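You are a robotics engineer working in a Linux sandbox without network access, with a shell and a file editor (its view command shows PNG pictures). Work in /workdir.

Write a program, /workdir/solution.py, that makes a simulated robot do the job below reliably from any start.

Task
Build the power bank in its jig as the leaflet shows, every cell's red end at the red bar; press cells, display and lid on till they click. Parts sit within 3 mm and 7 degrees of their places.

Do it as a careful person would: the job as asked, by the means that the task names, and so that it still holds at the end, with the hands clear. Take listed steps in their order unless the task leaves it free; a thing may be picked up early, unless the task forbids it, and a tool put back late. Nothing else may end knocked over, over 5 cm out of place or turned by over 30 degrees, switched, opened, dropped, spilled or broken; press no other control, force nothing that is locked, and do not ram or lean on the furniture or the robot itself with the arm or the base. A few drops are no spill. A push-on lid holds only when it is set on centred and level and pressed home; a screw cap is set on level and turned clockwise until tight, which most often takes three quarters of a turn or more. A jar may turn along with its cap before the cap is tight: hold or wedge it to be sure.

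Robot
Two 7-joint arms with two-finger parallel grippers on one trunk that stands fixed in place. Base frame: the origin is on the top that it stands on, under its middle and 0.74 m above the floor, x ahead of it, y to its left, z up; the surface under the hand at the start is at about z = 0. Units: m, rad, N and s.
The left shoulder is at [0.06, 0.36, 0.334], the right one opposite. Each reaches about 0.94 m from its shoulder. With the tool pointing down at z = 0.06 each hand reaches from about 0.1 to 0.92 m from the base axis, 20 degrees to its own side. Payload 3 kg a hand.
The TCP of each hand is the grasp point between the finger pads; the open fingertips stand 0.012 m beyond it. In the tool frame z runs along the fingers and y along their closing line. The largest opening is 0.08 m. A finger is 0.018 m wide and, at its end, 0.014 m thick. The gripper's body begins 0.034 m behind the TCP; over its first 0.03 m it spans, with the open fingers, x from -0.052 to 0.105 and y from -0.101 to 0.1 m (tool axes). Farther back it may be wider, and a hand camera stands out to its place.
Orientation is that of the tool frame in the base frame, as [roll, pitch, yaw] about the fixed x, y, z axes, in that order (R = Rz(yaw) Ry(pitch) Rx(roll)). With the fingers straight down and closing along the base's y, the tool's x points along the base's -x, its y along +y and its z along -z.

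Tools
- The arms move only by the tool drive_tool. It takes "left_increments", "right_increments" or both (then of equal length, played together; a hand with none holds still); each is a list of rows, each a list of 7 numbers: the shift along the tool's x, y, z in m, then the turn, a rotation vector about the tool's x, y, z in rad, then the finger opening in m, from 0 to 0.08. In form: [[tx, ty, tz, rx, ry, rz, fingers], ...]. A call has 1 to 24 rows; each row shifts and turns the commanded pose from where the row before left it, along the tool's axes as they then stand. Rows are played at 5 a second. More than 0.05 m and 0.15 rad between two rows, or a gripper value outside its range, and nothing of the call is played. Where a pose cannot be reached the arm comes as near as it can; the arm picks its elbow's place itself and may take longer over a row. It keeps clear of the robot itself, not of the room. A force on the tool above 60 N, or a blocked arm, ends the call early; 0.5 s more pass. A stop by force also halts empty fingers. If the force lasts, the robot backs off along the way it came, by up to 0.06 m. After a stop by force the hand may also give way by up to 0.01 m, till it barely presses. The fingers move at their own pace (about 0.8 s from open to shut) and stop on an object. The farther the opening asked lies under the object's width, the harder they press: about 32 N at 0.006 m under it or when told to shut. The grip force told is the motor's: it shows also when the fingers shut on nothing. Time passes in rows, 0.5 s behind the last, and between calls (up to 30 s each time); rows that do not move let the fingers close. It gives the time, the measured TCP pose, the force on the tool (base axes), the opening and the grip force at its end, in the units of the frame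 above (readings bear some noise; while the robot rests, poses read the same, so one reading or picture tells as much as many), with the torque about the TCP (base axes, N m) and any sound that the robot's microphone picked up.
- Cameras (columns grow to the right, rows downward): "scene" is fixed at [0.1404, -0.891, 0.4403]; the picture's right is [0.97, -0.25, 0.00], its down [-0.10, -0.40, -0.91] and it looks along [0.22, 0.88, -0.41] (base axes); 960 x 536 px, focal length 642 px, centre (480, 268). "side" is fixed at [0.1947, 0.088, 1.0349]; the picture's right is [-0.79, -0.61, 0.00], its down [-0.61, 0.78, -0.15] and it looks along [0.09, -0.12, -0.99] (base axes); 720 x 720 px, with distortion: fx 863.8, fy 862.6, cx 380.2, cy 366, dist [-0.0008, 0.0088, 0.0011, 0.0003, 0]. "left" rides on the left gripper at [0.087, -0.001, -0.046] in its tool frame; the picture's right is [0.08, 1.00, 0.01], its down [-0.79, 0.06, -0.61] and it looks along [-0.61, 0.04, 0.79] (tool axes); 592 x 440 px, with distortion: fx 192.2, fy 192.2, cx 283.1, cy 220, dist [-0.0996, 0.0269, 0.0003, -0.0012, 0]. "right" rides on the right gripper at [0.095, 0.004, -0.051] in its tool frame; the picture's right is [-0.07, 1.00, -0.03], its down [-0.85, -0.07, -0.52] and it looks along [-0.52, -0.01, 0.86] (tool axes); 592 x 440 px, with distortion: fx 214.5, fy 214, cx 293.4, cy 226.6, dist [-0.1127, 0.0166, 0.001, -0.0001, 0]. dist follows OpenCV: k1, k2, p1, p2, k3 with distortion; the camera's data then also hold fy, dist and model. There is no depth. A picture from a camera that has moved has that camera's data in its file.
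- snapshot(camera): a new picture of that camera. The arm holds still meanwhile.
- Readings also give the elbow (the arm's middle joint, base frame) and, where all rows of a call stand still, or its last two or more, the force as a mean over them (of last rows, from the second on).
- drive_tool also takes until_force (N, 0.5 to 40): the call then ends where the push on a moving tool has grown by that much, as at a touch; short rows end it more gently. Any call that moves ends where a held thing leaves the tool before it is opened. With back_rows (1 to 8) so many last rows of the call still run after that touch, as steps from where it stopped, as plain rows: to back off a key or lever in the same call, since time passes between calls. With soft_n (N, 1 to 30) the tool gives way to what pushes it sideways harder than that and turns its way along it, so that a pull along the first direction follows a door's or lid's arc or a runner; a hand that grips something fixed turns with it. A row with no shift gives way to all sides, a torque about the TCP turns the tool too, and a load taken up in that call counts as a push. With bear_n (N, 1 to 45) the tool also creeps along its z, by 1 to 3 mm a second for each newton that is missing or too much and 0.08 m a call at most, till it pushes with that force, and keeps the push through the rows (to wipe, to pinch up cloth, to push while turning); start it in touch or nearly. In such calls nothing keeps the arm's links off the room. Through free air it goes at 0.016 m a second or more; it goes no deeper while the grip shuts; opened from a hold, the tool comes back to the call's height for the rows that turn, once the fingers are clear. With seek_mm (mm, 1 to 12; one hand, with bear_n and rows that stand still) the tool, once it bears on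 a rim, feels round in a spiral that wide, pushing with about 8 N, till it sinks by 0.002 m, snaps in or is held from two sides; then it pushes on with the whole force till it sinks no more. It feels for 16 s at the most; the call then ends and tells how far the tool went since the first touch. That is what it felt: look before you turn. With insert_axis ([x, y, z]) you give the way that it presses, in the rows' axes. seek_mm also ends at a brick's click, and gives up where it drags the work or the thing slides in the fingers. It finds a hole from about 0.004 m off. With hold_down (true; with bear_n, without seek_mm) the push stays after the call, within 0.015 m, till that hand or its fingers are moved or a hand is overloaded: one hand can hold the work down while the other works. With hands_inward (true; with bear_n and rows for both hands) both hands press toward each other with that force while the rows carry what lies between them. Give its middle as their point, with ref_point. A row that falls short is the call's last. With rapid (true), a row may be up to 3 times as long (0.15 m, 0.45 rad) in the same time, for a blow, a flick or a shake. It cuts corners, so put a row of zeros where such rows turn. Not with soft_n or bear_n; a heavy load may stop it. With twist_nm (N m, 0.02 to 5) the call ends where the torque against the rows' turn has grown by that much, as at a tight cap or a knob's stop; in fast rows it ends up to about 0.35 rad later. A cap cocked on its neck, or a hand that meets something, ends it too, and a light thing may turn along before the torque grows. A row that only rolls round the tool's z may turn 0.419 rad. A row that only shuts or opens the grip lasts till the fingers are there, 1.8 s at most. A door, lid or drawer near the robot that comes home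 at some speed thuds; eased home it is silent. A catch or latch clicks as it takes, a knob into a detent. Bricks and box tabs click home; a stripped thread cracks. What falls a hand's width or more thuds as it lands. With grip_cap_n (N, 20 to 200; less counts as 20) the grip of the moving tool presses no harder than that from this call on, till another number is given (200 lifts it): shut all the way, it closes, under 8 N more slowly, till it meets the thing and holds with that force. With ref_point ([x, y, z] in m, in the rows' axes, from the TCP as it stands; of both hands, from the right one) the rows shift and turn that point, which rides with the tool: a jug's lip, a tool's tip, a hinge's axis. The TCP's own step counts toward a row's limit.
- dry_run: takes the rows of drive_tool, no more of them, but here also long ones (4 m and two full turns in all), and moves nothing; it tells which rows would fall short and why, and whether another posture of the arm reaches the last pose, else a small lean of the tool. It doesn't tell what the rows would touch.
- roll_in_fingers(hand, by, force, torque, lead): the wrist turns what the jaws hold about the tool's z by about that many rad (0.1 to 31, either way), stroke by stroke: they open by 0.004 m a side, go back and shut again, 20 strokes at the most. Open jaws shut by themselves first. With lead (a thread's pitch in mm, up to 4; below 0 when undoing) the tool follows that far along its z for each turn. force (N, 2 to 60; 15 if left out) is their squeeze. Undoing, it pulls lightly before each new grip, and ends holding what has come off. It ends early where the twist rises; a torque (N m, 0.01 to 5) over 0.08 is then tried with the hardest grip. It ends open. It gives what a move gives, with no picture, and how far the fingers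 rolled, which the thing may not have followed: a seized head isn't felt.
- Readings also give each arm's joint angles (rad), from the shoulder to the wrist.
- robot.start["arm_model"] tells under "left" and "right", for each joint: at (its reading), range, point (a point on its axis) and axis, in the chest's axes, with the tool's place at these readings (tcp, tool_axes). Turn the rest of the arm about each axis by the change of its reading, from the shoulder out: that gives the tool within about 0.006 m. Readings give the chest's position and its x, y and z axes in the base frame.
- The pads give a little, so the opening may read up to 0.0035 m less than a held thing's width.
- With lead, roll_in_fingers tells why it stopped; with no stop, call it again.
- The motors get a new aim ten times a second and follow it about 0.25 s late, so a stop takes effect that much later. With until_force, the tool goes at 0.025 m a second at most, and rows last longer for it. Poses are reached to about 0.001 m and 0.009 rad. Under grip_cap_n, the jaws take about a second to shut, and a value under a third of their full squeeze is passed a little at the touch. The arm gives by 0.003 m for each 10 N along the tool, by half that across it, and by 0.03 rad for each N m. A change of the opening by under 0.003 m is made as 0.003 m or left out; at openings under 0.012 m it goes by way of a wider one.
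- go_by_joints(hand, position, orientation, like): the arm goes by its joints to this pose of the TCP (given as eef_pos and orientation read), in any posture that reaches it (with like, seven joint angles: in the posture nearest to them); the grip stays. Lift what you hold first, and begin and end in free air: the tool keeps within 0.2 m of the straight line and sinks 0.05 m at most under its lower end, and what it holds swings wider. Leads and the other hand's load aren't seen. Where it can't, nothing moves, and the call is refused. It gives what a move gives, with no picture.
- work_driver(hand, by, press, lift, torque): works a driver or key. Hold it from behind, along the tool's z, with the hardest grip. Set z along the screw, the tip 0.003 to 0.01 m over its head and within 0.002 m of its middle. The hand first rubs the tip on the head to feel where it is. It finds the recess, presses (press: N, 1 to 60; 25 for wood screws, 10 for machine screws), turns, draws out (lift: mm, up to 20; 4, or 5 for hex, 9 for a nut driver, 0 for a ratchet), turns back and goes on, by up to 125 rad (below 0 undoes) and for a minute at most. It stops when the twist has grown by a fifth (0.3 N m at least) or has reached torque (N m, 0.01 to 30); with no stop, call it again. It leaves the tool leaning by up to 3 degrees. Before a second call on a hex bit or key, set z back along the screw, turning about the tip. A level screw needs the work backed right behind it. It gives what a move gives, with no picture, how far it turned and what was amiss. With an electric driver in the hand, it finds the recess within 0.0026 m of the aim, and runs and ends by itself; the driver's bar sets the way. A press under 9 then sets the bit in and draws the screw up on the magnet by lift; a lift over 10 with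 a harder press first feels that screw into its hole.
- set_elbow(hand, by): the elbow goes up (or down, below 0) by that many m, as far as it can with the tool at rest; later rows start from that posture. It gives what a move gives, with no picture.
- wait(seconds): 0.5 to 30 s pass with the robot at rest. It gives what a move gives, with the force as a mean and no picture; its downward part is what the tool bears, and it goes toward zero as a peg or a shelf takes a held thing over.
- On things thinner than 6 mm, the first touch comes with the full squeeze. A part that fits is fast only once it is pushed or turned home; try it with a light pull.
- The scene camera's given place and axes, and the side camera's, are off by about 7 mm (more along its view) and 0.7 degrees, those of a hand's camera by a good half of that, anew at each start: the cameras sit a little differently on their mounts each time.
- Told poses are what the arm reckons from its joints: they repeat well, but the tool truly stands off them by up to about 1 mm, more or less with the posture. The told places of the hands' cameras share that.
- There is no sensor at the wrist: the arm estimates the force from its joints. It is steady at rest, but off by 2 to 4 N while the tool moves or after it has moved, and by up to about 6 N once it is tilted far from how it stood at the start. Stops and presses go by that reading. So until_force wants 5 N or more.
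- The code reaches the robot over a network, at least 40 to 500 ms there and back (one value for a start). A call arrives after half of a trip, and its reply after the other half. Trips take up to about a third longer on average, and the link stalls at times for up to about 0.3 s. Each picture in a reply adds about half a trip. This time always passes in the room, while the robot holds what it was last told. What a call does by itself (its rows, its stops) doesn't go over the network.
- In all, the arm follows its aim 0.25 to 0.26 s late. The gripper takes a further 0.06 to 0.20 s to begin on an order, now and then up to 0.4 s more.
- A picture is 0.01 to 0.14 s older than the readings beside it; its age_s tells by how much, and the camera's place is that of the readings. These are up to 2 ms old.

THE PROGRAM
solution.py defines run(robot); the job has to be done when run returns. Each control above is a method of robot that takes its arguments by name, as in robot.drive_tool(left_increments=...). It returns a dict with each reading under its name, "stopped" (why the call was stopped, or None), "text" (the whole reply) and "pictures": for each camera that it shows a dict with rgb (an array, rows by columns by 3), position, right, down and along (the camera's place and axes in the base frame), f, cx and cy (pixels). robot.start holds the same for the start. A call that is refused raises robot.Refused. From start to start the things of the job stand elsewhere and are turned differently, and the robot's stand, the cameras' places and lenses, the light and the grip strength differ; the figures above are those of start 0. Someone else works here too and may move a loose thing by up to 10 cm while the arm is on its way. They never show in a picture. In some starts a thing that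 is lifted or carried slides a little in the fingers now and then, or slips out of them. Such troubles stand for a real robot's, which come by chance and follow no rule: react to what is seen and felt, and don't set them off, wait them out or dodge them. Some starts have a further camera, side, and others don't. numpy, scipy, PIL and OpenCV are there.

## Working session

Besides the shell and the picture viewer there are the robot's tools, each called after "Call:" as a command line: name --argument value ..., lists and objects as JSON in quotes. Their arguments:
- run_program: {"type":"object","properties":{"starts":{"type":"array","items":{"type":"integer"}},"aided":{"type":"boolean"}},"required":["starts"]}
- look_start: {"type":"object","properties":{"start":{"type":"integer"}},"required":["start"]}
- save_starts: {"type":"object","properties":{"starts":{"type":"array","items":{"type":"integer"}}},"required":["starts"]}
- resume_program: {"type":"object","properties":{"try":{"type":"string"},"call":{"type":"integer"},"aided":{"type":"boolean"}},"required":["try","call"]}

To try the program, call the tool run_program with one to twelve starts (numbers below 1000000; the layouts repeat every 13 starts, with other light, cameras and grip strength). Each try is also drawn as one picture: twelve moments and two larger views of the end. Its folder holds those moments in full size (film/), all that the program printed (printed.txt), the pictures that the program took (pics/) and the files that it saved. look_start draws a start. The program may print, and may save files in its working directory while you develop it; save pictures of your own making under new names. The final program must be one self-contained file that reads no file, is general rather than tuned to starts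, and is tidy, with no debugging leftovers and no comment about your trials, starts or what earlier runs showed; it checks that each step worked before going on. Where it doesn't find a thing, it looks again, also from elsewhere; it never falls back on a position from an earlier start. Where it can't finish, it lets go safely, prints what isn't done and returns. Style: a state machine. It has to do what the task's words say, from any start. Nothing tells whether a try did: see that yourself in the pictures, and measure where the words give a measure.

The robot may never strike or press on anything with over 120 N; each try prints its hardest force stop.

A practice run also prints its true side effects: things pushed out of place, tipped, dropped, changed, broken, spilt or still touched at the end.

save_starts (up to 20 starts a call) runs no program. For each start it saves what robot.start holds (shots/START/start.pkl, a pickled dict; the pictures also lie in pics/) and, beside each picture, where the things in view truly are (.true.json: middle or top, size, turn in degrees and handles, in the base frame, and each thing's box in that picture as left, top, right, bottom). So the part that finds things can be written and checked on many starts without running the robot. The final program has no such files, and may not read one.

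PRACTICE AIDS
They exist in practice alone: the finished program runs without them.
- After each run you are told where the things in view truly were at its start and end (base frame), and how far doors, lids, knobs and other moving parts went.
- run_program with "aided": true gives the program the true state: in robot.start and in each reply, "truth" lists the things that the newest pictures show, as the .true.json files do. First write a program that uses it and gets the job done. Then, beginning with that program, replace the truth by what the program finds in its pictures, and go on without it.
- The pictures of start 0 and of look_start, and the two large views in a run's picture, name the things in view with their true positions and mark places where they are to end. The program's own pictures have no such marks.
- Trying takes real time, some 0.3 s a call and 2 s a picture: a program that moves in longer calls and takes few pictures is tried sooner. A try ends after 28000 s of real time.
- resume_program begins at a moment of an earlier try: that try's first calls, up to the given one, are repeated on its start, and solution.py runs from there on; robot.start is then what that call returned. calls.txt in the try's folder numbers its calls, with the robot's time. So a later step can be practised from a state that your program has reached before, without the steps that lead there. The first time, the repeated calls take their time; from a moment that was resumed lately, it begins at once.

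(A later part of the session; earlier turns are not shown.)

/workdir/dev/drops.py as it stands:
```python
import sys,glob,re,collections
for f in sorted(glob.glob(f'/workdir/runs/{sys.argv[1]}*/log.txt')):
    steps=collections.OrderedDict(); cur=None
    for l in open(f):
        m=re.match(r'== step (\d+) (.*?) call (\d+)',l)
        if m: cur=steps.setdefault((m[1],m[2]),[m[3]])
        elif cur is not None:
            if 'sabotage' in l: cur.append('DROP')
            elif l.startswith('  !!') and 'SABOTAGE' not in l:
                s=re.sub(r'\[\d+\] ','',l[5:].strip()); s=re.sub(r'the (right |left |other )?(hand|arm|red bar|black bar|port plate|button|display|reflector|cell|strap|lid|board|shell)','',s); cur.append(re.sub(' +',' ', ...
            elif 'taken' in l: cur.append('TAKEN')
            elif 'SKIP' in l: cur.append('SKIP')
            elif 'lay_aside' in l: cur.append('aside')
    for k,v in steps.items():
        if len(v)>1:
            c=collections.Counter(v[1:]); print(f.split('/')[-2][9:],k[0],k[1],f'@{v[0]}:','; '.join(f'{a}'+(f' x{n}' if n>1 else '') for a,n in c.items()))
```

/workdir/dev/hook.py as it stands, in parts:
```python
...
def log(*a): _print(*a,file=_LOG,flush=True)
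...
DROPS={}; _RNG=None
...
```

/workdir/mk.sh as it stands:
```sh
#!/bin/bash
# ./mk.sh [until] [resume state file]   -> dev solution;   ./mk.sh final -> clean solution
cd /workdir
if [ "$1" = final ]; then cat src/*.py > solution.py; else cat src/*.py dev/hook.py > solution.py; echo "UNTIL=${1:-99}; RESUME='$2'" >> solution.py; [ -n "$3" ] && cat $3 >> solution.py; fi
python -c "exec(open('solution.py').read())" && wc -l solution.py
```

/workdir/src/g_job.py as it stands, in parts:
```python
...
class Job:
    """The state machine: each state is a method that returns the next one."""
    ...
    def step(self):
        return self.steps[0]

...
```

```bash
cd /workdir; sed -n 95,160p runs/023_start79/log.txt | grep -v "home\|== step" | cut -c1-190; echo; sed -n 75,125p runs/023_start83/log.txt | grep -v "home\|== step" | cut -c1-190
```

```text
    sight [392, 396, 400] [ 0.05  0.34  0.47 -0.    0.   -0.03] [0.6  0.65 0.84] foot 4.29
  approach right grip 58 at 0 cost 9.7 drop 0.0 [ 249. -352.   26.] [-0.03  0.5   3.2 ] [0.5  0.03 1.64]
    [403] feel [ 0.41 -0.23  0.15] z 25.82 F [ 0.6 -0.6  1.1] gap 68.70
  grasp gap-width -0.67 hold [ -11.17   -0.    -24.86    0.    -28.62 -180.  ]
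    [409] sabotage left the tool at [ 259. -336.   64.]
  !! bring [409] the right arm was stopped: SABOTAGE: the held thing left the tool
    [414] unwind from [-1.96  0.52  1.74  3.01 -0.64  0.94 -2.21]
  recover -> next_step
    stray port plate [430] within 190: [ 254.62 -341.59    5.18] tilt 77 share 0.91 TRUE [ 254. -342.    5.] 76 32s
    stray port plate [442] within 25: [ 254.57 -341.65    5.63] tilt 76 share 0.87 TRUE [ 254. -342.    5.] 76 20s
  search -> next_step
    [452] feel [ 0.44  1.38 -0.47] z 71.02 F [ 2.5 -1.5  0.6] gap 64.80
    [453] unwind from [ 1.59  0.45 -1.26  2.88  1.09  0.71 -0.83]
    sight [465, 468] [ 0.33  0.29  0.17 -0.02  0.25  0.18] [0.94 0.93] foot 4.54
    sight [465, 468, 471] [-0.26 -0.04 -0.11  0.01 -0.05  0.07] [0.93 0.94 0.77] foot 4.23
  approach right grip 58 at 0 cost 6.9 drop 0.0 [ 268. -348.   15.] [0.03 0.27 2.6 ] [ 0.79 -0.    1.57]
    [474] feel [ 1.02 -1.02  4.11] z 17.53 F [-0.3 -2.   3.5] gap 67.80
  !! grasp [474] the port plate has something beside it that the fingers met
  recover -> next_step
    stray port plate [479] within 190: [ 254.93 -340.65    5.23] tilt 77 share 0.89 TRUE [ 255. -341.    5.] 76 30s
    [489] unwind from [ 1.56  0.76 -1.4   2.79  0.85  1.18 -0.82]
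    stray port plate [501] within 25: [ 254.88 -340.64    5.47] tilt 77 share 0.88 TRUE [ 255. -341.    5.] 76 24s
  search -> next_step
    [511] feel [-0.93  0.04  0.28] z 71.83 F [ 0.5 -2.1  0.4] gap 67.80
    [512] feel [-0.93  0.   -0.33] z 93.93 F [ 2.3 -1.4  0.1] gap 67.80
    [513] unwind from [ 1.78  0.57 -1.43  2.9   1.07  0.84 -0.79]
    sight [526, 529] [-0.19  0.2   0.01 -0.    0.48  0.02] [0.9  0.94] foot 3.96
    [530] dry right hand would fall short: row 2, 3 (row 2: the arm would meet the robot's body; short by 0.027 m and 0.559 rad; another posture of the arm reaches the last pose)
    sight [526, 529, 534] [ 0.04 -0.01  0.04 -0.02  0.29 -0.04] [0.91 0.95 0.85] foot 4.03
  approach right grip 58 at 0 cost 10.9 drop 0.0 [ 263. -344.   16.] [0.03 0.27 2.6 ] [ 0.79 -0.    1.57]
    [536] feel [1.47 1.   2.68] z 17.41 F [ 0.6 -1.1  2.3] gap 67.80
  !! grasp [536] the port plate has something beside it that the fingers met
    [539] unwind from [-1.45 -0.34  1.85  3.    1.02  0.52 -3.09]
  recover -> next_step
    stray port plate [559] within 190: [ 255.02 -340.55    5.28] tilt 77 share 0.91 TRUE [ 255. -341.    5.] 76 34s
    stray port plate [571] within 25: [ 254.96 -340.66    5.59] tilt 76 share 0.88 TRUE [ 255. -341.    5.] 76 19s
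  search -> next_step
    [581] feel [ 0.2  -1.35  1.05] z 72.64 F [ 0.3 -1.2  1.5] gap 67.80
    [582] feel [ 0.2  -1.59  1.04] z 95.33 F [ 2.1 -1.2  0.8] gap 67.80
    [583] unwind from [ 1.77  0.59 -1.43  2.9   1.08  0.85 -0.79]
  make_room -> approach
    sight [596, 599] [ 1.65 -0.32 -0.24  0.   -0.   -0.2 ] [0.63 0.66] foot 11.30
    sight [596, 599, 602] [-0.04 -0.01 -0.05 -0.    0.   -0.03] [0.63 0.67 0.74] foot 11.24
  approach right grip 18 at 0 cost 1.3 drop 1.1 [ 310. -381.   17.] [0.   0.   1.63] [ 0.   -0.   -1.51]
    [605] feel [ 0.08  0.16 -0.25] z 16.51 F [0.  0.3 1.8] gap 24.00
  grasp gap-width -1.05 hold [ -0.18   0.   -10.88   0.     0.08   0.  ]
  bring hold change [ 0.13 -0.21 -0.   -0.   -0.   -0.04]
    [614] feel [-0.4  -0.2   4.77] z 7.00 F [ 1.3 -1.3  0.9] gap 17.40
  lay_aside -> next_step
  !! make_room [616] the port plate lies where no hand gets at it
    [619] unwind from [ 0.91  0.56 -1.08  2.77  1.32  0.72 -0.05]
  recover -> next_step
    stray port plate [630] within 190: [ 254.85 -340.69    5.28] tilt 77 share 0.90 TRUE [ 255. -341.    5.] 76 28s
    stray port plate [642] within 25: [ 254.8  -340.65    5.46] tilt 76 share 0.89 TRUE [ 255. -341.    5.] 76 20s

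  recover -> next_step
    stray port plate [347] within 190: [265.38 -99.12  -6.85] tilt 90 share 0.60 TRUE [ 265. -102.   -7.] 90 28s
    stray port plate [359] within 25: [ 265.54 -102.29   -6.79] tilt 90 share 0.64 TRUE [ 265. -102.   -7.] 90 24s
  search -> next_step
    sight [372, 375] [ 0.22  0.17 -0.24  0.1  -0.   -0.  ] [0.52 0.52] foot 0.24
    sight [372, 375, 378] [ 0.05  0.05  0.08  0.39 -0.   -0.  ] [0.53 0.52 0.54] foot 0.29
  approach right grip 58 at 0 cost 10.6 drop 0.0 [ 266. -108.    6.] [-0.   -0.    1.61] [ 0.79 -0.    1.57]
    [380] feel [0.38 0.16 3.72] z 8.31 F [ 1.  -1.5  1.6] gap 61.80
  !! grasp [380] the port plate has something beside it that the fingers met
  recover -> next_step
    stray port plate [385] within 190: [265.35 -99.05  -6.66] tilt 90 share 0.61 TRUE [ 265. -102.   -7.] 90 31s
    stray port plate [397] within 25: [ 265.52 -102.28   -6.71] tilt 90 share 0.63 TRUE [ 265. -102.   -7.] 90 23s
  search -> next_step
  make_room -> approach
    sight [410, 413] [-0.1   0.12  0.08  0.    0.   -2.87] [0.9  0.96] foot -0.00
    sight [410, 413, 416] [ 0.05  0.05  0.   -0.   -0.   -0.03] [0.88 0.96 0.92] foot -0.00
  approach right grip 11 at 0 cost 0.4 drop 0.0 [213. -77.  11.] [-0.   -0.    2.59] [ 0.   -0.    1.64]
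    [418] feel [0.   0.01 0.02] z 11.41 F [ 2.1 -0.5  0.8] gap 16.50
  grasp gap-width -2.29 hold [  0.04   0.   -19.43   0.    -0.1   -0.  ]
  bring hold change [-0.08 -0.05 -0.   -0.    0.   -0.  ]
    [426] feel [0.42 0.44 2.94] z 11.45 F [2.1 0.2 0.9] gap 8.10
  lay_aside -> next_step
    [429] dry right hand would fall short: row 4 (row 4: joint 4 at its end (1 is at the shoulder); short by 0.007 m and 0.0 rad; another posture of the arm reaches the last pose)
    [430] dry right hand would fall short: row 4 (row 4: joint 4 at its end (1 is at the shoulder); short by 0.007 m and 0.0 rad; another posture of the arm reaches the last pose)
    [431] dry right hand would fall short: row 4 (row 4: joint 4 at its end (1 is at the shoulder); short by 0.007 m and 0.0 rad; another posture of the arm reaches the last pose)
  make_room -> approach
    sight [435, 438] [ 0.02  0.02 -1.36  0.   -0.   -0.31] [0.65 0.62] foot 9.98
    sight [435, 438, 441] [ 0.05  0.14  0.03 -0.    0.    0.08] [0.6  0.62 0.73] foot 10.01
  approach right grip 18 at 20 cost 1.8 drop 1.1 [ 301. -210.   13.] [-0.   -0.    1.59] [ 0.   -0.   -0.85]
    [443] feel [-0.12  0.56 -0.26] z 13.07 F [ 2.2 -0.8  1.1] gap 23.10
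  grasp gap-width -1.12 hold [  18.88    0.    -11.04   -0.     -0.02 -180.  ]
  bring hold change [-0.17 -0.17 -0.   -0.   -0.   -0.06]
    [452] feel [0.58 0.04 4.56] z 4.67 F [1.1 1.3 3.3] gap 15.90
  lay_aside -> next_step
  !! make_room [454] the port plate lies where no hand gets at it
  recover -> next_step
    stray port plate [459] within 190: [265.43 -99.01  -6.73] tilt 90 share 0.59 TRUE [ 265. -102.   -7.] 90 24s
    [469] unwind from [ 2.53  0.3  -1.48  2.77  0.19  0.75 -0.76]
    stray port plate [485] within 25: [ 265.41 -102.42   -6.85] tilt 90 share 0.60 TRUE [ 265. -102.   -7.] 90 22s
  search -> next_step
```

```bash
cd /workdir && cat > dev/p4.py <<'E'
PATIENCE=18
def SETUP(job):
    DROPS.update({k:int(_RNG.random()<p) for k,p in {'red bar':.3,'black bar':.3,'port plate':.35,'cell':.15,'strap':.2,'display':.4,'reflector':.4,'button':.4}.items()})
    give_up=Job.give_up; mv=Job.moves; la=Job.lay_aside; laid=set()
    def skip(j):
        log('  SKIP',j.step.kind); j.steps.pop(0); j.effort=j.presses=0; j.tried=[]; j.lost=None; return j.next_step
    def give_up2(j):
        r=give_up(j); return r if j.step.kind in('board','shell') else skip(j)
    def moves2(j,part):
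        return iter(()) if part.fallen and j.aside is None and part.kind not in laid and j.effort<8 else mv(j,part)
    def lay_aside(j):
        if j.part.fallen: laid.add(j.part.kind); log('  PINCH laid',j.part.kind,j.aside[:3,3])
        return la(j)
    Job.give_up=give_up2; Job.moves=moves2; Job.lay_aside=lay_aside
E
./mk.sh 99 '' dev/p4.py; cd dev; timeout 500 python t43.py 2>&1 | tail -30; df -h /workdir | tail -1
```

```text
2498 solution.py
019_start48 display approach ('display', 'right', np.float64(10.0), 13.84, 3, array([ 183., -283.,   16.]), array([-0.48,  0.57,  0.7 ]), array([ 378., -396.])) 0s
019_start48 reflector approach ('reflector', 'right', np.float64(8.9), 14.8, 2, array([ 401., -338.,   17.]), array([-0.49, -0.09,  1.75]), False) 3s
018_start26 shell approach ('lid', 'right', np.float64(0.3), 13.6, 6, array([282., -73.,  36.]), array([ 0.  , -0.  ,  0.24]), array([ 458., -412.])) 0s
018_start27 port plate approach ('port plate', 'right', np.float64(9.7), 58.2, 4, array([ 249., -352.,   25.]), array([-0.03,  0.5 ,  3.2 ]), False) 0s
018_start28 display approach ('display', 'right', np.float64(7.6), 25.74, 2, array([ 550., -240.,   17.]), array([ 0.1 , -0.33,  0.3 ]), False) 0s
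018_start28 lid approach ('lid', 'right', np.float64(3.9), 13.6, 6, array([ 318., -308.,   28.]), array([-0.29,  0.15,  1.08]), array([ 490., -364.])) 1s
018_start29 display approach ('display', 'right', np.float64(6.0), 25.74, 2, array([ 409., -141.,   15.]), array([-0.02, -0.  ,  1.67]), False) 0s
018_start29 lid approach ('lid', 'right', np.float64(4.2), 13.6, 4, array([ 499., -228.,   38.]), array([-0.  ,  0.  ,  1.61]), False) 0s
018_start31 port plate search_widely None 0s
018_start32 display approach ('display', 'left', np.float64(9.8), 25.74, 2, array([130., -56.,  11.]), array([ 0.5 , -0.04, -1.66]), False) 1s
018_start32 button approach ('button', 'right', np.float64(30.1), 10.8, 31, array([ 169., -426.,   11.]), array([-0.2 ,  0.83,  0.23]), array([410.,   4.])) 12s
018_start34 red bar approach ('red bar', 'left', np.float64(11.9), 2.3, 6, array([524., 161.,  25.]), array([-0.04, -0.42, -1.66]), False) 1s
018_start34 display approach ('display', 'left', np.float64(8.7), 25.74, 2, array([469.,  34.,  12.]), array([-0.01, -0.12, -1.63]), False) 0s
018_start35 display approach ('display', 'right', np.float64(10.0), 13.84, 3, array([ 183., -284.,   16.]), array([-0.49,  0.57,  0.7 ]), array([ 378., -396.])) 1s
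018_start35 reflector approach ('reflector', 'right', np.float64(11.7), 14.8, 17, array([ 388., -335.,   15.]), array([-0.  , -0.  ,  1.22]), array([ 378., -396.])) 17s
018_start37 cell search_widely None 0s
/dev/vda        252G   15G   68G  18% /
```

Call:
run_program --starts '[85,88,89,90,91,92,93,94,96,110]' --aided true

```text
start 85: the program ran to its end; ended at 1087 s after 909 calls; force stops 0; side effects: none; picture: runs/025_start85/film.png
truly, at the start (base frame, m): power bank shell middle [0.458, -0.008, 0.003], turned -104.0 degrees; red contact bar middle [0.49, 0.196, 0.004], turned -87.0 degrees; black contact bar middle [0.453, 0.194, 0.004], turned -87.0 degrees; power bank board middle [0.357, -0.197, 0.007], turned -84.0 degrees; port plate middle [0.236, -0.223, 0.006], turned 6.0 degrees; cell strap middle [0.294, -0.247, 0.004], turned -84.0 degrees; lamp reflector middle [0.249, -0.028, -0.003], turned 29.0 degrees; power button middle [0.203, -0.103, -0.001], turned 59.0 degrees; round cell middle [0.299, 0.299, 0.001], turned 114.0 degrees; round cell middle [0.386, 0.191, 0.005], turned -87.0 degrees; round cell middle [0.353, 0.11, 0.004], turned -54.0 degrees; round cell middle [0.178, 0.232, 0.001], turned 135.0 degrees; round cell middle [0.291, 0.187, 0.005], turned -87.0 degrees; round cell middle [0.195, 0.055, 0.001], turned -66.0 degrees; charge display middle [0.212, -0.371, -0.003], turned 118.0 degrees; power bank lid middle [0.439, -0.231, 0.016], turned -84.0 degrees
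truly, at the end (base frame, m): power bank shell middle [0.328, -0.022, 0.011], turned -87.0 degrees; red contact bar middle [0.359, 0.002, 0.01], turned -87.0 degrees; black contact bar middle [0.294, -0.001, 0.01], turned -87.0 degrees; power bank board middle [0.33, -0.085, 0.013], turned -88.0 degrees; port plate middle [0.331, -0.108, 0.011], turned -87.0 degrees; cell strap middle [0.327, 0.001, 0.02], turned -87.0 degrees; lamp reflector middle [0.346, -0.094, 0.014], turned 81.0 degrees; power button middle [0.315, -0.075, 0.019], turned 154.0 degrees; round cell middle [0.328, -0.031, 0.01], turned -88.0 degrees; round cell middle [0.325, 0.032, 0.01], turned -88.0 degrees; round cell middle [0.324, 0.053, 0.01], turned -87.0 degrees; round cell middle [0.329, -0.052, 0.01], turned -88.0 degrees; round cell middle [0.326, 0.011, 0.01], turned -87.0 degrees; round cell middle [0.327, -0.01, 0.01], turned -88.0 degrees; charge display middle [0.337, -0.075, 0.015], turned -87.0 degrees; power bank lid middle [0.328, -0.022, 0.025], turned -88.0 degrees

start 88: the program ran to its end; ended at 1185 s after 974 calls; force stops 0; side effects: none; picture: runs/025_start88/film.png
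truly, at the start (base frame, m): power bank shell middle [0.381, -0.033, 0.004], turned -98.0 degrees; red contact bar middle [0.409, 0.242, 0.005], turned -85.0 degrees; black contact bar middle [0.367, 0.239, 0.005], turned -85.0 degrees; power bank board middle [0.309, -0.19, 0.009], turned -95.0 degrees; port plate middle [0.172, -0.191, 0.007], turned -5.0 degrees; cell strap middle [0.23, -0.229, 0.005], turned -96.0 degrees; lamp reflector middle [0.12, -0.1, -0.002], turned -158.0 degrees; power button middle [0.114, -0.175, -0.001], turned 12.0 degrees; round cell middle [0.289, 0.288, 0.006], turned -85.0 degrees; round cell middle [0.294, 0.234, 0.006], turned -85.0 degrees; round cell middle [0.298, 0.179, 0.006], turned -85.0 degrees; round cell middle [0.21, 0.379, 0.002], turned 127.0 degrees; round cell middle [0.079, 0.204, 0.002], turned -133.0 degrees; round cell middle [0.181, 0.079, 0.002], turned 176.0 degrees; charge display middle [0.486, -0.3, -0.002], turned -82.0 degrees; power bank lid middle [0.299, -0.365, 0.01], turned -24.0 degrees
truly, at the end (base frame, m): power bank shell middle [0.258, -0.01, 0.013], turned -95.0 degrees; red contact bar middle [0.296, 0.011, 0.012], turned -95.0 degrees; black contact bar middle [0.224, 0.019, 0.012], turned -95.0 degrees; power bank board middle [0.252, -0.08, 0.015], turned -96.0 degrees; port plate middle [0.25, -0.104, 0.014], turned -95.0 degrees; cell strap middle [0.261, 0.016, 0.023], turned -94.0 degrees; lamp reflector middle [0.268, -0.093, 0.017], turned -53.0 degrees; power button middle [0.237, -0.066, 0.022], turned 147.0 degrees; round cell middle [0.259, 0.004, 0.012], turned -95.0 degrees; round cell middle [0.261, 0.027, 0.012], turned -95.0 degrees; round cell middle [0.263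, 0.051, 0.012], turned -95.0 degrees; round cell middle [0.255, -0.042, 0.012], turned -95.0 degrees; round cell middle [0.257, -0.019, 0.012], turned -95.0 degrees; round cell middle [0.265, 0.074, 0.012], turned 85.0 degrees; charge display middle [0.261, -0.069, 0.017], turned -95.0 degrees; power bank lid middle [0.258, -0.01, 0.029], turned -95.0 degrees

start 89: the program ran to its end; ended at 1829 s after 1129 calls; force stops 0; side effects: none; picture: runs/025_start89/film.png
truly, at the start (base frame, m): power bank shell middle [0.397, 0.016, 0.005], turned -94.0 degrees; red contact bar middle [0.463, 0.221, 0.006], turned -88.0 degrees; black contact bar middle [0.424, 0.22, 0.006], turned -88.0 degrees; power bank board middle [0.371, -0.157, 0.01], turned -88.0 degrees; port plate middle [0.244, -0.174, 0.008], turned 2.0 degrees; cell strap middle [0.302, -0.204, 0.006], turned -88.0 degrees; lamp reflector middle [0.163, 0.02, -0.001], turned 74.0 degrees; power button middle [0.323, -0.316, 0.001], turned -66.0 degrees; round cell middle [0.449, 0.36, 0.003], turned -162.0 degrees; round cell middle [0.355, 0.219, 0.007], turned -88.0 degrees; round cell middle [0.356, 0.168, 0.007], turned -88.0 degrees; round cell middle [0.29, 0.291, 0.007], turned 5.0 degrees; round cell middle [0.112, 0.11, 0.003], turned -16.0 degrees; round cell middle [0.258, 0.165, 0.007], turned -88.0 degrees; charge display middle [0.362, -0.353, -0.001], turned -120.0 degrees; power bank lid middle [0.453, -0.199, 0.019], turned -88.0 degrees
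truly, at the end (base frame, m): power bank shell middle [0.293, 0.006, 0.013], turned -88.0 degrees; red contact bar middle [0.362, 0.044, -0.005], turned -90.0 degrees; black contact bar middle [0.259, 0.028, 0.012], turned -88.0 degrees; power bank board middle [0.295, -0.06, 0.016], turned -91.0 degrees; port plate middle [0.296, -0.083, 0.014], turned -88.0 degrees; cell strap middle [0.293, 0.03, 0.023], turned -88.0 degrees; lamp reflector middle [0.326, -0.071, 0.011], turned -89.0 degrees; power button middle [0.28, -0.049, 0.022], turned 23.0 degrees; round cell middle [0.292, 0.041, 0.013], turned -88.0 degrees; round cell middle [0.292, 0.063, 0.013], turned -89.0 degrees; round cell middle [0.291, 0.084, 0.013], turned -89.0 degrees; round cell middle [0.293, -0.003, 0.013], turned -88.0 degrees; round cell middle [0.294, -0.025, 0.013], turned -88.0 degrees; round cell middle [0.293, 0.019, 0.013], turned -89.0 degrees; charge display middle [0.303, -0.049, 0.017], turned -90.0 degrees; power bank lid middle [0.293, 0.006, 0.028], turned -88.0 degrees
Not done: red bar, black bar, board, por
Not done: reflector, button, lid

start 90: the program ran to its end; ended at 1407 s after 1011 calls; force stops 0; side effects: none; picture: runs/025_start90/film.png
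truly, at the start (base frame, m): power bank shell middle [0.424, -0.042, 0.009], turned -93.0 degrees; red contact bar middle [0.398, 0.198, 0.01], turned -81.0 degrees; black contact bar middle [0.359, 0.192, 0.01], turned -81.0 degrees; power bank board middle [0.391, -0.264, 0.014], turned -82.0 degrees; port plate middle [0.267, -0.294, 0.012], turned 8.0 degrees; cell strap middle [0.328, -0.317, 0.01], turned -82.0 degrees; lamp reflector middle [0.353, -0.44, 0.003], turned 93.0 degrees; power button middle [0.171, -0.243, 0.005], turned -107.0 degrees; round cell middle [0.284, 0.233, 0.011], turned -81.0 degrees; round cell middle [0.291, 0.182, 0.011], turned -81.0 degrees; round cell middle [0.234, 0.121, 0.011], turned 91.0 degrees; round cell middle [0.187, 0.218, 0.011], turned -81.0 degrees; round cell middle [0.097, 0.112, 0.007], turned -132.0 degrees; round cell middle [0.18, -0.154, 0.007], turned 156.0 degrees; charge display middle [0.335, -0.242, 0.007], turned 34.0 degrees; power bank lid middle [0.521, -0.372, 0.015], turned 7.0 degrees
truly, at the end (base frame, m): power bank shell middle [0.3, -0.081, 0.017], turned -84.0 degrees; red contact bar middle [0.331, -0.054, 0.016], turned -84.0 degrees; black contact bar middle [0.264, -0.062, 0.016], turned -84.0 degrees; power bank board middle [0.306, -0.146, 0.019], turned -84.0 degrees; port plate middle [0.309, -0.169, 0.018], turned -84.0 degrees; cell strap middle [0.298, -0.058, 0.027], turned -84.0 degrees; lamp reflector middle [0.323, -0.154, 0.021], turned -162.0 degrees; power button middle [0.29, -0.137, 0.026], turned -39.0 degrees; round cell middle [0.294, -0.025, 0.017], turned -84.0 degrees; round cell middle [0.292, -0.003, 0.017], turned -84.0 degrees; round cell middle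 [0.303, -0.111, 0.017], turned -84.0 degrees; round cell middle [0.299, -0.068, 0.017], turned -84.0 degrees; round cell middle [0.301, -0.09, 0.017], turned -83.0 degrees; round cell middle [0.296, -0.047, 0.016], turned -83.0 degrees; charge display middle [0.313, -0.134, 0.021], turned 97.0 degrees; power bank lid middle [0.3, -0.081, 0.032], turned -84.0 degrees

start 91: the program ran to its end; ended at 1687 s after 1083 calls; force stops 0; side effects: none; picture: runs/025_start91/film.png
truly, at the start (base frame, m): power bank shell middle [0.453, -0.061, 0.011], turned -91.0 degrees; red contact bar middle [0.451, 0.163, 0.012], turned -84.0 degrees; black contact bar middle [0.412, 0.158, 0.012], turned -84.0 degrees; power bank board middle [0.391, -0.222, 0.016], turned -84.0 degrees; port plate middle [0.264, -0.249, 0.014], turned 6.0 degrees; cell strap middle [0.325, -0.274, 0.012], turned -84.0 degrees; lamp reflector middle [0.248, -0.212, 0.009], turned 105.0 degrees; power button middle [0.35, -0.374, 0.007], turned 166.0 degrees; round cell middle [0.392, 0.309, 0.009], turned -90.0 degrees; round cell middle [0.343, 0.151, 0.013], turned -84.0 degrees; round cell middle [0.402, 0.039, 0.009], turned 116.0 degrees; round cell middle [0.232, 0.288, 0.009], turned 134.0 degrees; round cell middle [0.245, 0.14, 0.013], turned -84.0 degrees; round cell middle [0.209, 0.057, 0.013], turned 17.0 degrees; charge display middle [0.344, -0.456, 0.005], turned 12.0 degrees; power bank lid middle [0.282, -0.073, 0.022], turned -166.0 degrees
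truly, at the end (base frame, m): power bank shell middle [0.299, -0.066, 0.019], turned -84.0 degrees; red contact bar middle [0.33, -0.039, 0.018], turned -84.0 degrees; black contact bar middle [0.263, -0.046, 0.018], turned -84.0 degrees; power bank board middle [0.307, -0.132, 0.022], turned -85.0 degrees; port plate middle [0.309, -0.155, 0.02], turned -84.0 degrees; cell strap middle [0.297, -0.041, 0.029], turned -84.0 degrees; lamp reflector middle [0.324, -0.141, 0.023], turned -175.0 degrees; power button middle [0.29, -0.122, 0.028], turned -176.0 degrees; round cell middle [0.293, -0.009, 0.019], turned -84.0 degrees; round cell middle [0.29, 0.013, 0.019], turned 96.0 degrees; round cell middle [0.3, -0.075, 0.019], turned -84.0 degrees; round cell middle [0.303, -0.096, 0.019], turned -84.0 degrees; round cell middle [0.298, -0.053, 0.019], turned -84.0 degrees; round cell middle [0.295, -0.031, 0.019], turned -84.0 degrees; charge display middle [0.314, -0.12, 0.023], turned 96.0 degrees; power bank lid middle [0.299, -0.066, 0.034], turned -84.0 degrees

start 92: the program ran to its end; ended at 1250 s after 907 calls; force stops 0; side effects: none; picture: runs/025_start92/film.png
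truly, at the start (base frame, m): power bank shell middle [0.413, -0.166, 0.006], turned -88.0 degrees; red contact bar middle [0.466, 0.049, 0.007], turned -87.0 degrees; black contact bar middle [0.425, 0.046, 0.007], turned -86.0 degrees; power bank board middle [0.381, -0.331, 0.011], turned -86.0 degrees; port plate middle [0.248, -0.352, 0.009], turned 4.0 degrees; cell strap middle [0.31, -0.382, 0.007], turned -86.0 degrees; lamp reflector middle [0.078, -0.225, 0.0], turned 49.0 degrees; power button middle [0.229, -0.523, 0.002], turned -3.0 degrees; round cell middle [0.255, 0.192, 0.004], turned 142.0 degrees; round cell middle [0.352, 0.042, 0.008], turned -86.0 degrees; round cell middle [0.481, -0.023, 0.008], turned -13.0 degrees; round cell middle [0.144, -0.067, 0.004], turned 138.0 degrees; round cell middle [0.249, 0.036, 0.008], turned -86.0 degrees; round cell middle [0.236, -0.043, 0.008], turned 105.0 degrees; charge display middle [0.228, -0.224, 0.0], turned -178.0 degrees; power bank lid middle [0.491, -0.47, 0.015], turned -6.0 degrees
truly, at the end (base frame, m): power bank shell middle [0.297, -0.172, 0.015], turned -86.0 degrees; red contact bar middle [0.331, -0.146, 0.014], turned -86.0 degrees; black contact bar middle [0.26, -0.15, 0.014], turned -86.0 degrees; power bank board middle [0.302, -0.242, 0.017], turned -86.0 degrees; port plate middle [0.303, -0.266, 0.016], turned -86.0 degrees; cell strap middle [0.296, -0.147, 0.025], turned 94.0 degrees; lamp reflector middle [0.32, -0.251, 0.019], turned 43.0 degrees; power button middle [0.285, -0.231, 0.024], turned 72.0 degrees; round cell middle [0.299, -0.204, 0.014], turned -86.0 degrees; round cell middle [0.292, -0.09, 0.014], turned -86.0 degrees; round cell middle [0.296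, -0.159, 0.014], turned -87.0 degrees; round cell middle [0.295, -0.136, 0.014], turned -87.0 degrees; round cell middle [0.293, -0.113, 0.014], turned -86.0 degrees; round cell middle [0.298, -0.182, 0.014], turned -87.0 degrees; charge display middle [0.31, -0.23, 0.019], turned -88.0 degrees; power bank lid middle [0.297, -0.172, 0.03], turned -87.0 degrees

start 93: the program ran to its end; ended at 1585 s after 1092 calls; force stops 0; side effects: none; picture: runs/025_start93/film.png
truly, at the start (base frame, m): power bank shell middle [0.463, 0.022, 0.008], turned -101.0 degrees; red contact bar middle [0.515, 0.235, 0.009], turned -94.0 degrees; black contact bar middle [0.477, 0.238, 0.009], turned -94.0 degrees; power bank board middle [0.38, -0.129, 0.012], turned -100.0 degrees; port plate middle [0.256, -0.121, 0.011], turned -10.0 degrees; cell strap middle [0.306, -0.16, 0.009], turned -100.0 degrees; lamp reflector middle [0.408, -0.3, 0.002], turned 50.0 degrees; power button middle [0.124, -0.074, 0.003], turned 153.0 degrees; round cell middle [0.321, 0.386, 0.006], turned -108.0 degrees; round cell middle [0.41, 0.243, 0.01], turned -94.0 degrees; round cell middle [0.407, 0.193, 0.01], turned -94.0 degrees; round cell middle [0.159, 0.243, 0.006], turned 33.0 degrees; round cell middle [0.242, 0.22, 0.008], turned -75.0 degrees; round cell middle [0.214, 0.134, 0.006], turned -150.0 degrees; charge display middle [0.551, -0.24, 0.002], turned 17.0 degrees; power bank lid middle [0.318, -0.308, 0.013], turned 62.0 degrees
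truly, at the end (base frame, m): power bank shell middle [0.329, 0.036, 0.015], turned -94.0 degrees; red contact bar middle [0.395, 0.074, -0.002], turned -93.0 degrees; black contact bar middle [0.298, 0.061, 0.015], turned -94.0 degrees; power bank board middle [0.325, -0.026, 0.018], turned -94.0 degrees; port plate middle [0.324, -0.049, 0.016], turned -94.0 degrees; cell strap middle [0.331, 0.059, 0.025], turned -93.0 degrees; lamp reflector middle [0.34, -0.037, 0.019], turned 153.0 degrees; power button middle [0.311, -0.015, 0.024], turned 179.0 degrees; round cell middle [0.329, 0.028, 0.015], turned -94.0 degrees; round cell middle [0.333, 0.091, 0.015], turned -94.0 degrees; round cell middle [0.334, 0.112, 0.015], turned -94.0 degrees; round cell middle [0.327, 0.007, 0.015], turned -94.0 degrees; round cell middle [0.33, 0.049, 0.015], turned -95.0 degrees; round cell middle [0.331, 0.07, 0.015], turned -93.0 degrees; charge display middle [0.333, -0.016, 0.02], turned 86.0 degrees; power bank lid middle [0.329, 0.036, 0.03], turned -94.0 degrees
Not done: red bar, black bar, board, por

start 94: the program ran to its end; ended at 1394 s after 1012 calls; force stops 0; side effects: none; picture: runs/025_start94/film.png
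truly, at the start (base frame, m): power bank shell middle [0.495, -0.02, 0.005], turned -89.0 degrees; red contact bar middle [0.504, 0.192, 0.006], turned -88.0 degrees; black contact bar middle [0.465, 0.19, 0.006], turned -88.0 degrees; power bank board middle [0.416, -0.187, 0.009], turned -88.0 degrees; port plate middle [0.288, -0.205, 0.008], turned 2.0 degrees; cell strap middle [0.346, -0.235, 0.006], turned -88.0 degrees; lamp reflector middle [0.204, -0.22, -0.001], turned 176.0 degrees; power button middle [0.346, -0.39, 0.0], turned -94.0 degrees; round cell middle [0.393, 0.24, 0.007], turned -88.0 degrees; round cell middle [0.395, 0.188, 0.007], turned -88.0 degrees; round cell middle [0.531, 0.124, 0.006], turned 160.0 degrees; round cell middle [0.2, 0.267, 0.003], turned 152.0 degrees; round cell middle [0.134, 0.081, 0.003], turned 13.0 degrees; round cell middle [0.324, 0.11, 0.007], turned 90.0 degrees; charge display middle [0.411, -0.145, 0.0], turned -85.0 degrees; power bank lid middle [0.499, -0.229, 0.019], turned -88.0 degrees
truly, at the end (base frame, m): power bank shell middle [0.336, -0.025, 0.013], turned -88.0 degrees; red contact bar middle [0.369, 0.0, 0.012], turned -88.0 degrees; black contact bar middle [0.301, -0.003, 0.012], turned -88.0 degrees; power bank board middle [0.339, -0.091, 0.015], turned -89.0 degrees; port plate middle [0.34, -0.115, 0.014], turned -88.0 degrees; cell strap middle [0.336, 0.0, 0.023], turned -87.0 degrees; lamp reflector middle [0.356, -0.101, 0.017], turned -101.0 degrees; power button middle [0.323, -0.08, 0.022], turned 15.0 degrees; round cell middle [0.334, 0.033, 0.012], turned -88.0 degrees; round cell middle [0.333, 0.055, 0.013], turned -88.0 degrees; round cell middle [0.336, -0.034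, 0.012], turned -88.0 degrees; round cell middle [0.337, -0.056, 0.013], turned -88.0 degrees; round cell middle [0.335, 0.011, 0.013], turned -87.0 degrees; round cell middle [0.336, -0.011, 0.012], turned -88.0 degrees; charge display middle [0.347, -0.08, 0.017], turned -88.0 degrees; power bank lid middle [0.336, -0.025, 0.028], turned -88.0 degrees

start 96: the program crashed; ended at 1122 s after 839 calls; force stops 0; side effects: the hand isn't clear of pb cell3; picture: runs/025_start96/film.png
truly, at the start (base frame, m): power bank shell middle [0.447, 0.035, 0.003], turned -90.0 degrees; red contact bar middle [0.463, 0.232, 0.004], turned -89.0 degrees; black contact bar middle [0.425, 0.232, 0.004], turned -89.0 degrees; power bank board middle [0.369, -0.146, 0.008], turned -89.0 degrees; port plate middle [0.245, -0.16, 0.006], turned 1.0 degrees; cell strap middle [0.301, -0.19, 0.004], turned -89.0 degrees; lamp reflector middle [0.147, -0.118, -0.003], turned 91.0 degrees; power button middle [0.213, -0.077, -0.001], turned 84.0 degrees; round cell middle [0.318, 0.368, 0.001], turned 147.0 degrees; round cell middle [0.358, 0.231, 0.005], turned -89.0 degrees; round cell middle [0.338, 0.141, 0.003], turned -115.0 degrees; round cell middle [0.177, 0.258, 0.001], turned 61.0 degrees; round cell middle [0.066, 0.14, 0.001], turned -91.0 degrees; round cell middle [0.164, 0.041, 0.001], turned 68.0 degrees; charge display middle [0.368, -0.072, -0.003], turned -166.0 degrees; power bank lid middle [0.394, -0.322, 0.008], turned 145.0 degrees
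truly, at the end (base frame, m): power bank shell middle [0.293, 0.019, 0.011], turned -89.0 degrees; red contact bar middle [0.325, 0.042, 0.01], turned -89.0 degrees; black contact bar middle [0.261, 0.042, 0.01], turned -89.0 degrees; power bank board middle [0.294, -0.045, 0.013], turned -90.0 degrees; port plate middle [0.295, -0.067, 0.012], turned -89.0 degrees; cell strap middle [0.294, 0.043, 0.02], turned -89.0 degrees; lamp reflector middle [0.309, -0.055, 0.015], turned -159.0 degrees; power button middle [0.203, -0.027, -0.001], turned -87.0 degrees; round cell middle [0.293, 0.011, 0.01], turned -90.0 degrees; round cell middle [0.293, 0.074, 0.011], turned -89.0 degrees; round cell middle [0.292, 0.096, 0.011], turned -89.0 degrees; round cell middle [0.294, -0.01, 0.01], turned 92.0 degrees; round cell middle [0.293, 0.032, 0.011], turned -89.0 degrees; round cell middle [0.293, 0.053, 0.01], turned -89.0 degrees; charge display middle [0.302, -0.034, 0.015], turned -90.0 degrees; power bank lid middle [0.394, -0.322, 0.008], turned 145.0 degrees
solution.py:1803: RuntimeWarning: divide by zero encountered in divide
  free = pose(away / away[2] * max(0, self.bench.level + HEIGHTS[0] - end[2, 3])) @ end
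solution.py:1803: RuntimeWarning: invalid value encountered in divide
  free = pose(away / away[2] * max(0, self.bench.level + HEIGHTS[0] - end[2, 3])) @ end
solution.py:1803: RuntimeWarning: invalid value encountered in multiply
  free = pose(away / away[2] * max(0, self.bench.level + HEIGHTS[0] - end[2, 3])) @ end
Traceback (most recent call last):
  File "solution.py", line 2481, in run
    try: job.run()
         ~~~~~~~^^
  File "solution.py", line 1789, in run
    state = state()
  File "solution.py", line 2396, in g
    def g(self,*a,**k): return after(f,self,*a,**k)
                               ~~~~~^^^^^^^^^^^^^^^
  File "solution.py", line 2467, in state
    try: r=f(j)
           ~^^^
  File "solution.py", line 2129, in next_step
    if self.choose_move():
       ~~~~~~~~~~~~~~~~^^
  File "solution.py", line 1988, in choose_move
    if self.way(move.arm, move.pick, then=move.place):
       ~~~~~~~~^^^^^^^^^^^^^^^^^^^^^^^^^^^^^^^^^^^^^^
  File "solution.py", line 1835, in way
    if any(arm.reaches(*stops, *onward) for onward in ([()] if then is None else self.clear_arcs(arm, goal, then))):
       ~~~^^^^^^^^^^^^^^^^^^^^^^^^^^^^^^^^^^^^^^^^^^^^^^^^^^^^^^^^^^^^^^^^^^^^^^^^^^^^^^^^^^^^^^^^^^^^^^^^^^^^^^^^^
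  File "solution.py", line 1835, in <genexpr>
    if any(arm.reaches(*stops, *onward) for onward in ([()] if then is None else self.clear_arcs(arm, goal, then))):
                                                       ^^^^^^^^^^^^^^^^^^^^^^^^^^^^^^^^^^^^^^^^^^^^^^^^^^^^^^^^^^
  File "solution.py", line 1824, in clear_arcs
    for outward in sorted((0, 170, 70), key=cramp):
                   ~~~~~~^^^^^^^^^^^^^^^^^^^^^^^^^
  File "solution.py", line 1821, in cramp
    return round(arm.cramp(stops[:1] + arm.between(stops[0], stops[1:-1], 60, 0.5)) / 5)
                                       ~~~~~~~~~~~^^^^^^^^^^^^^^^^^^^^^^^^^^^^^^^^
  File "solution.py", line 1332, in between
    for at in np.linspace(a, b, int(np.ceil(count - 1e-6)) + 1)[1:]:
                                ~~~^^^^^^^^^^^^^^^^^^^^^^^
ValueError: cannot convert float NaN to integer

start 110: the program ran to its end; ended at 1142 s after 900 calls; force stops 0; side effects: none; picture: runs/025_start110/film.png
truly, at the start (base frame, m): power bank shell middle [0.446, -0.065, 0.002], turned -98.0 degrees; red contact bar middle [0.462, 0.195, 0.003], turned -102.0 degrees; black contact bar middle [0.421, 0.203, 0.003], turned -102.0 degrees; power bank board middle [0.354, -0.207, 0.007], turned -97.0 degrees; port plate middle [0.217, -0.204, 0.005], turned -7.0 degrees; cell strap middle [0.273, -0.245, 0.003], turned -97.0 degrees; lamp reflector middle [0.31, -0.155, 0.004], turned 81.0 degrees; power button middle [0.158, -0.399, -0.003], turned -121.0 degrees; round cell middle [0.315, 0.281, 0.004], turned -10.0 degrees; round cell middle [0.349, 0.219, 0.004], turned -102.0 degrees; round cell middle [0.396, 0.047, 0.0], turned -28.0 degrees; round cell middle [0.286, 0.324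, 0.003], turned 20.0 degrees; round cell middle [0.172, 0.245, 0.002], turned 84.0 degrees; round cell middle [0.191, 0.122, 0.0], turned 126.0 degrees; charge display middle [0.13, -0.054, -0.005], turned 85.0 degrees; power bank lid middle [0.375, -0.397, 0.011], turned 71.0 degrees
truly, at the end (base frame, m): power bank shell middle [0.299, -0.037, 0.011], turned -97.0 degrees; red contact bar middle [0.338, -0.016, 0.01], turned -97.0 degrees; black contact bar middle [0.266, -0.007, 0.01], turned -97.0 degrees; power bank board middle [0.29, -0.106, 0.013], turned -96.0 degrees; port plate middle [0.287, -0.13, 0.011], turned -97.0 degrees; cell strap middle [0.302, -0.012, 0.021], turned -97.0 degrees; lamp reflector middle [0.307, -0.118, 0.015], turned 73.0 degrees; power button middle [0.275, -0.092, 0.02], turned -139.0 degrees; round cell middle [0.3, -0.023, 0.01], turned 83.0 degrees; round cell middle [0.306, 0.024, 0.01], turned -97.0 degrees; round cell middle [0.309, 0.047, 0.01], turned -96.0 degrees; round cell middle [0.295, -0.069, 0.01], turned -97.0 degrees; round cell middle [0.298, -0.046, 0.01], turned -96.0 degrees; round cell middle [0.303, 0.001, 0.01], turned 83.0 degrees; charge display middle [0.3, -0.095, 0.015], turned -97.0 degrees; power bank lid middle [0.299, -0.037, 0.026], turned -97.0 degrees
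```

```bash
cd /workdir; python dev/drops.py 025 | cut -c1-260
```

```text
110 12 display @592: aside; DROP
110 14 button @765: aside
85 5 cell @303: DROP
88 5 cell @298: DROP
88 10 cell @617: aside
88 11 strap @692: DROP; check sits askew
89 1 red bar @168: grasp was stopped: stopped in row ; DROP; check isn't where it was; make_room lies where no hand gets  x4; SKIP
89 4 port plate @425: DROP
89 9 cell @606: bring was stopped: stopped in row 
89 13 reflector @797: DROP; check isn't where it was; grasp the fingers didn't close on  x2; make_room lies where no hand gets  x3; SKIP
89 14 button @1014: DROP
90 2 black bar @200: bring was stopped: stopped in row  x2; check isn't where it was; aside; TAKEN x2
91 0 shell @118: aside
91 2 black bar @219: DROP; grasp the fingers didn't close on  x3; TAKEN
91 5 cell @547: DROP; check sits askew
91 10 cell @828: aside
92 12 display @614: approach isn't where it was; recover is cramped; DROP
93 1 red bar @166: DROP; check isn't where it was; make_room lies where no hand gets  x5; SKIP
93 10 cell @622: aside
93 13 reflector @773: DROP
93 14 button @847: DROP; aside; TAKEN
93 15 lid @1012: aside
94 4 port plate @258: DROP; grasp has something beside it that x3; aside; TAKEN
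94 8 cell @699: approach was stopped: out of reach
96 12 display @619: approach isn't where it was
96 14 button @744: DROP; aside
```

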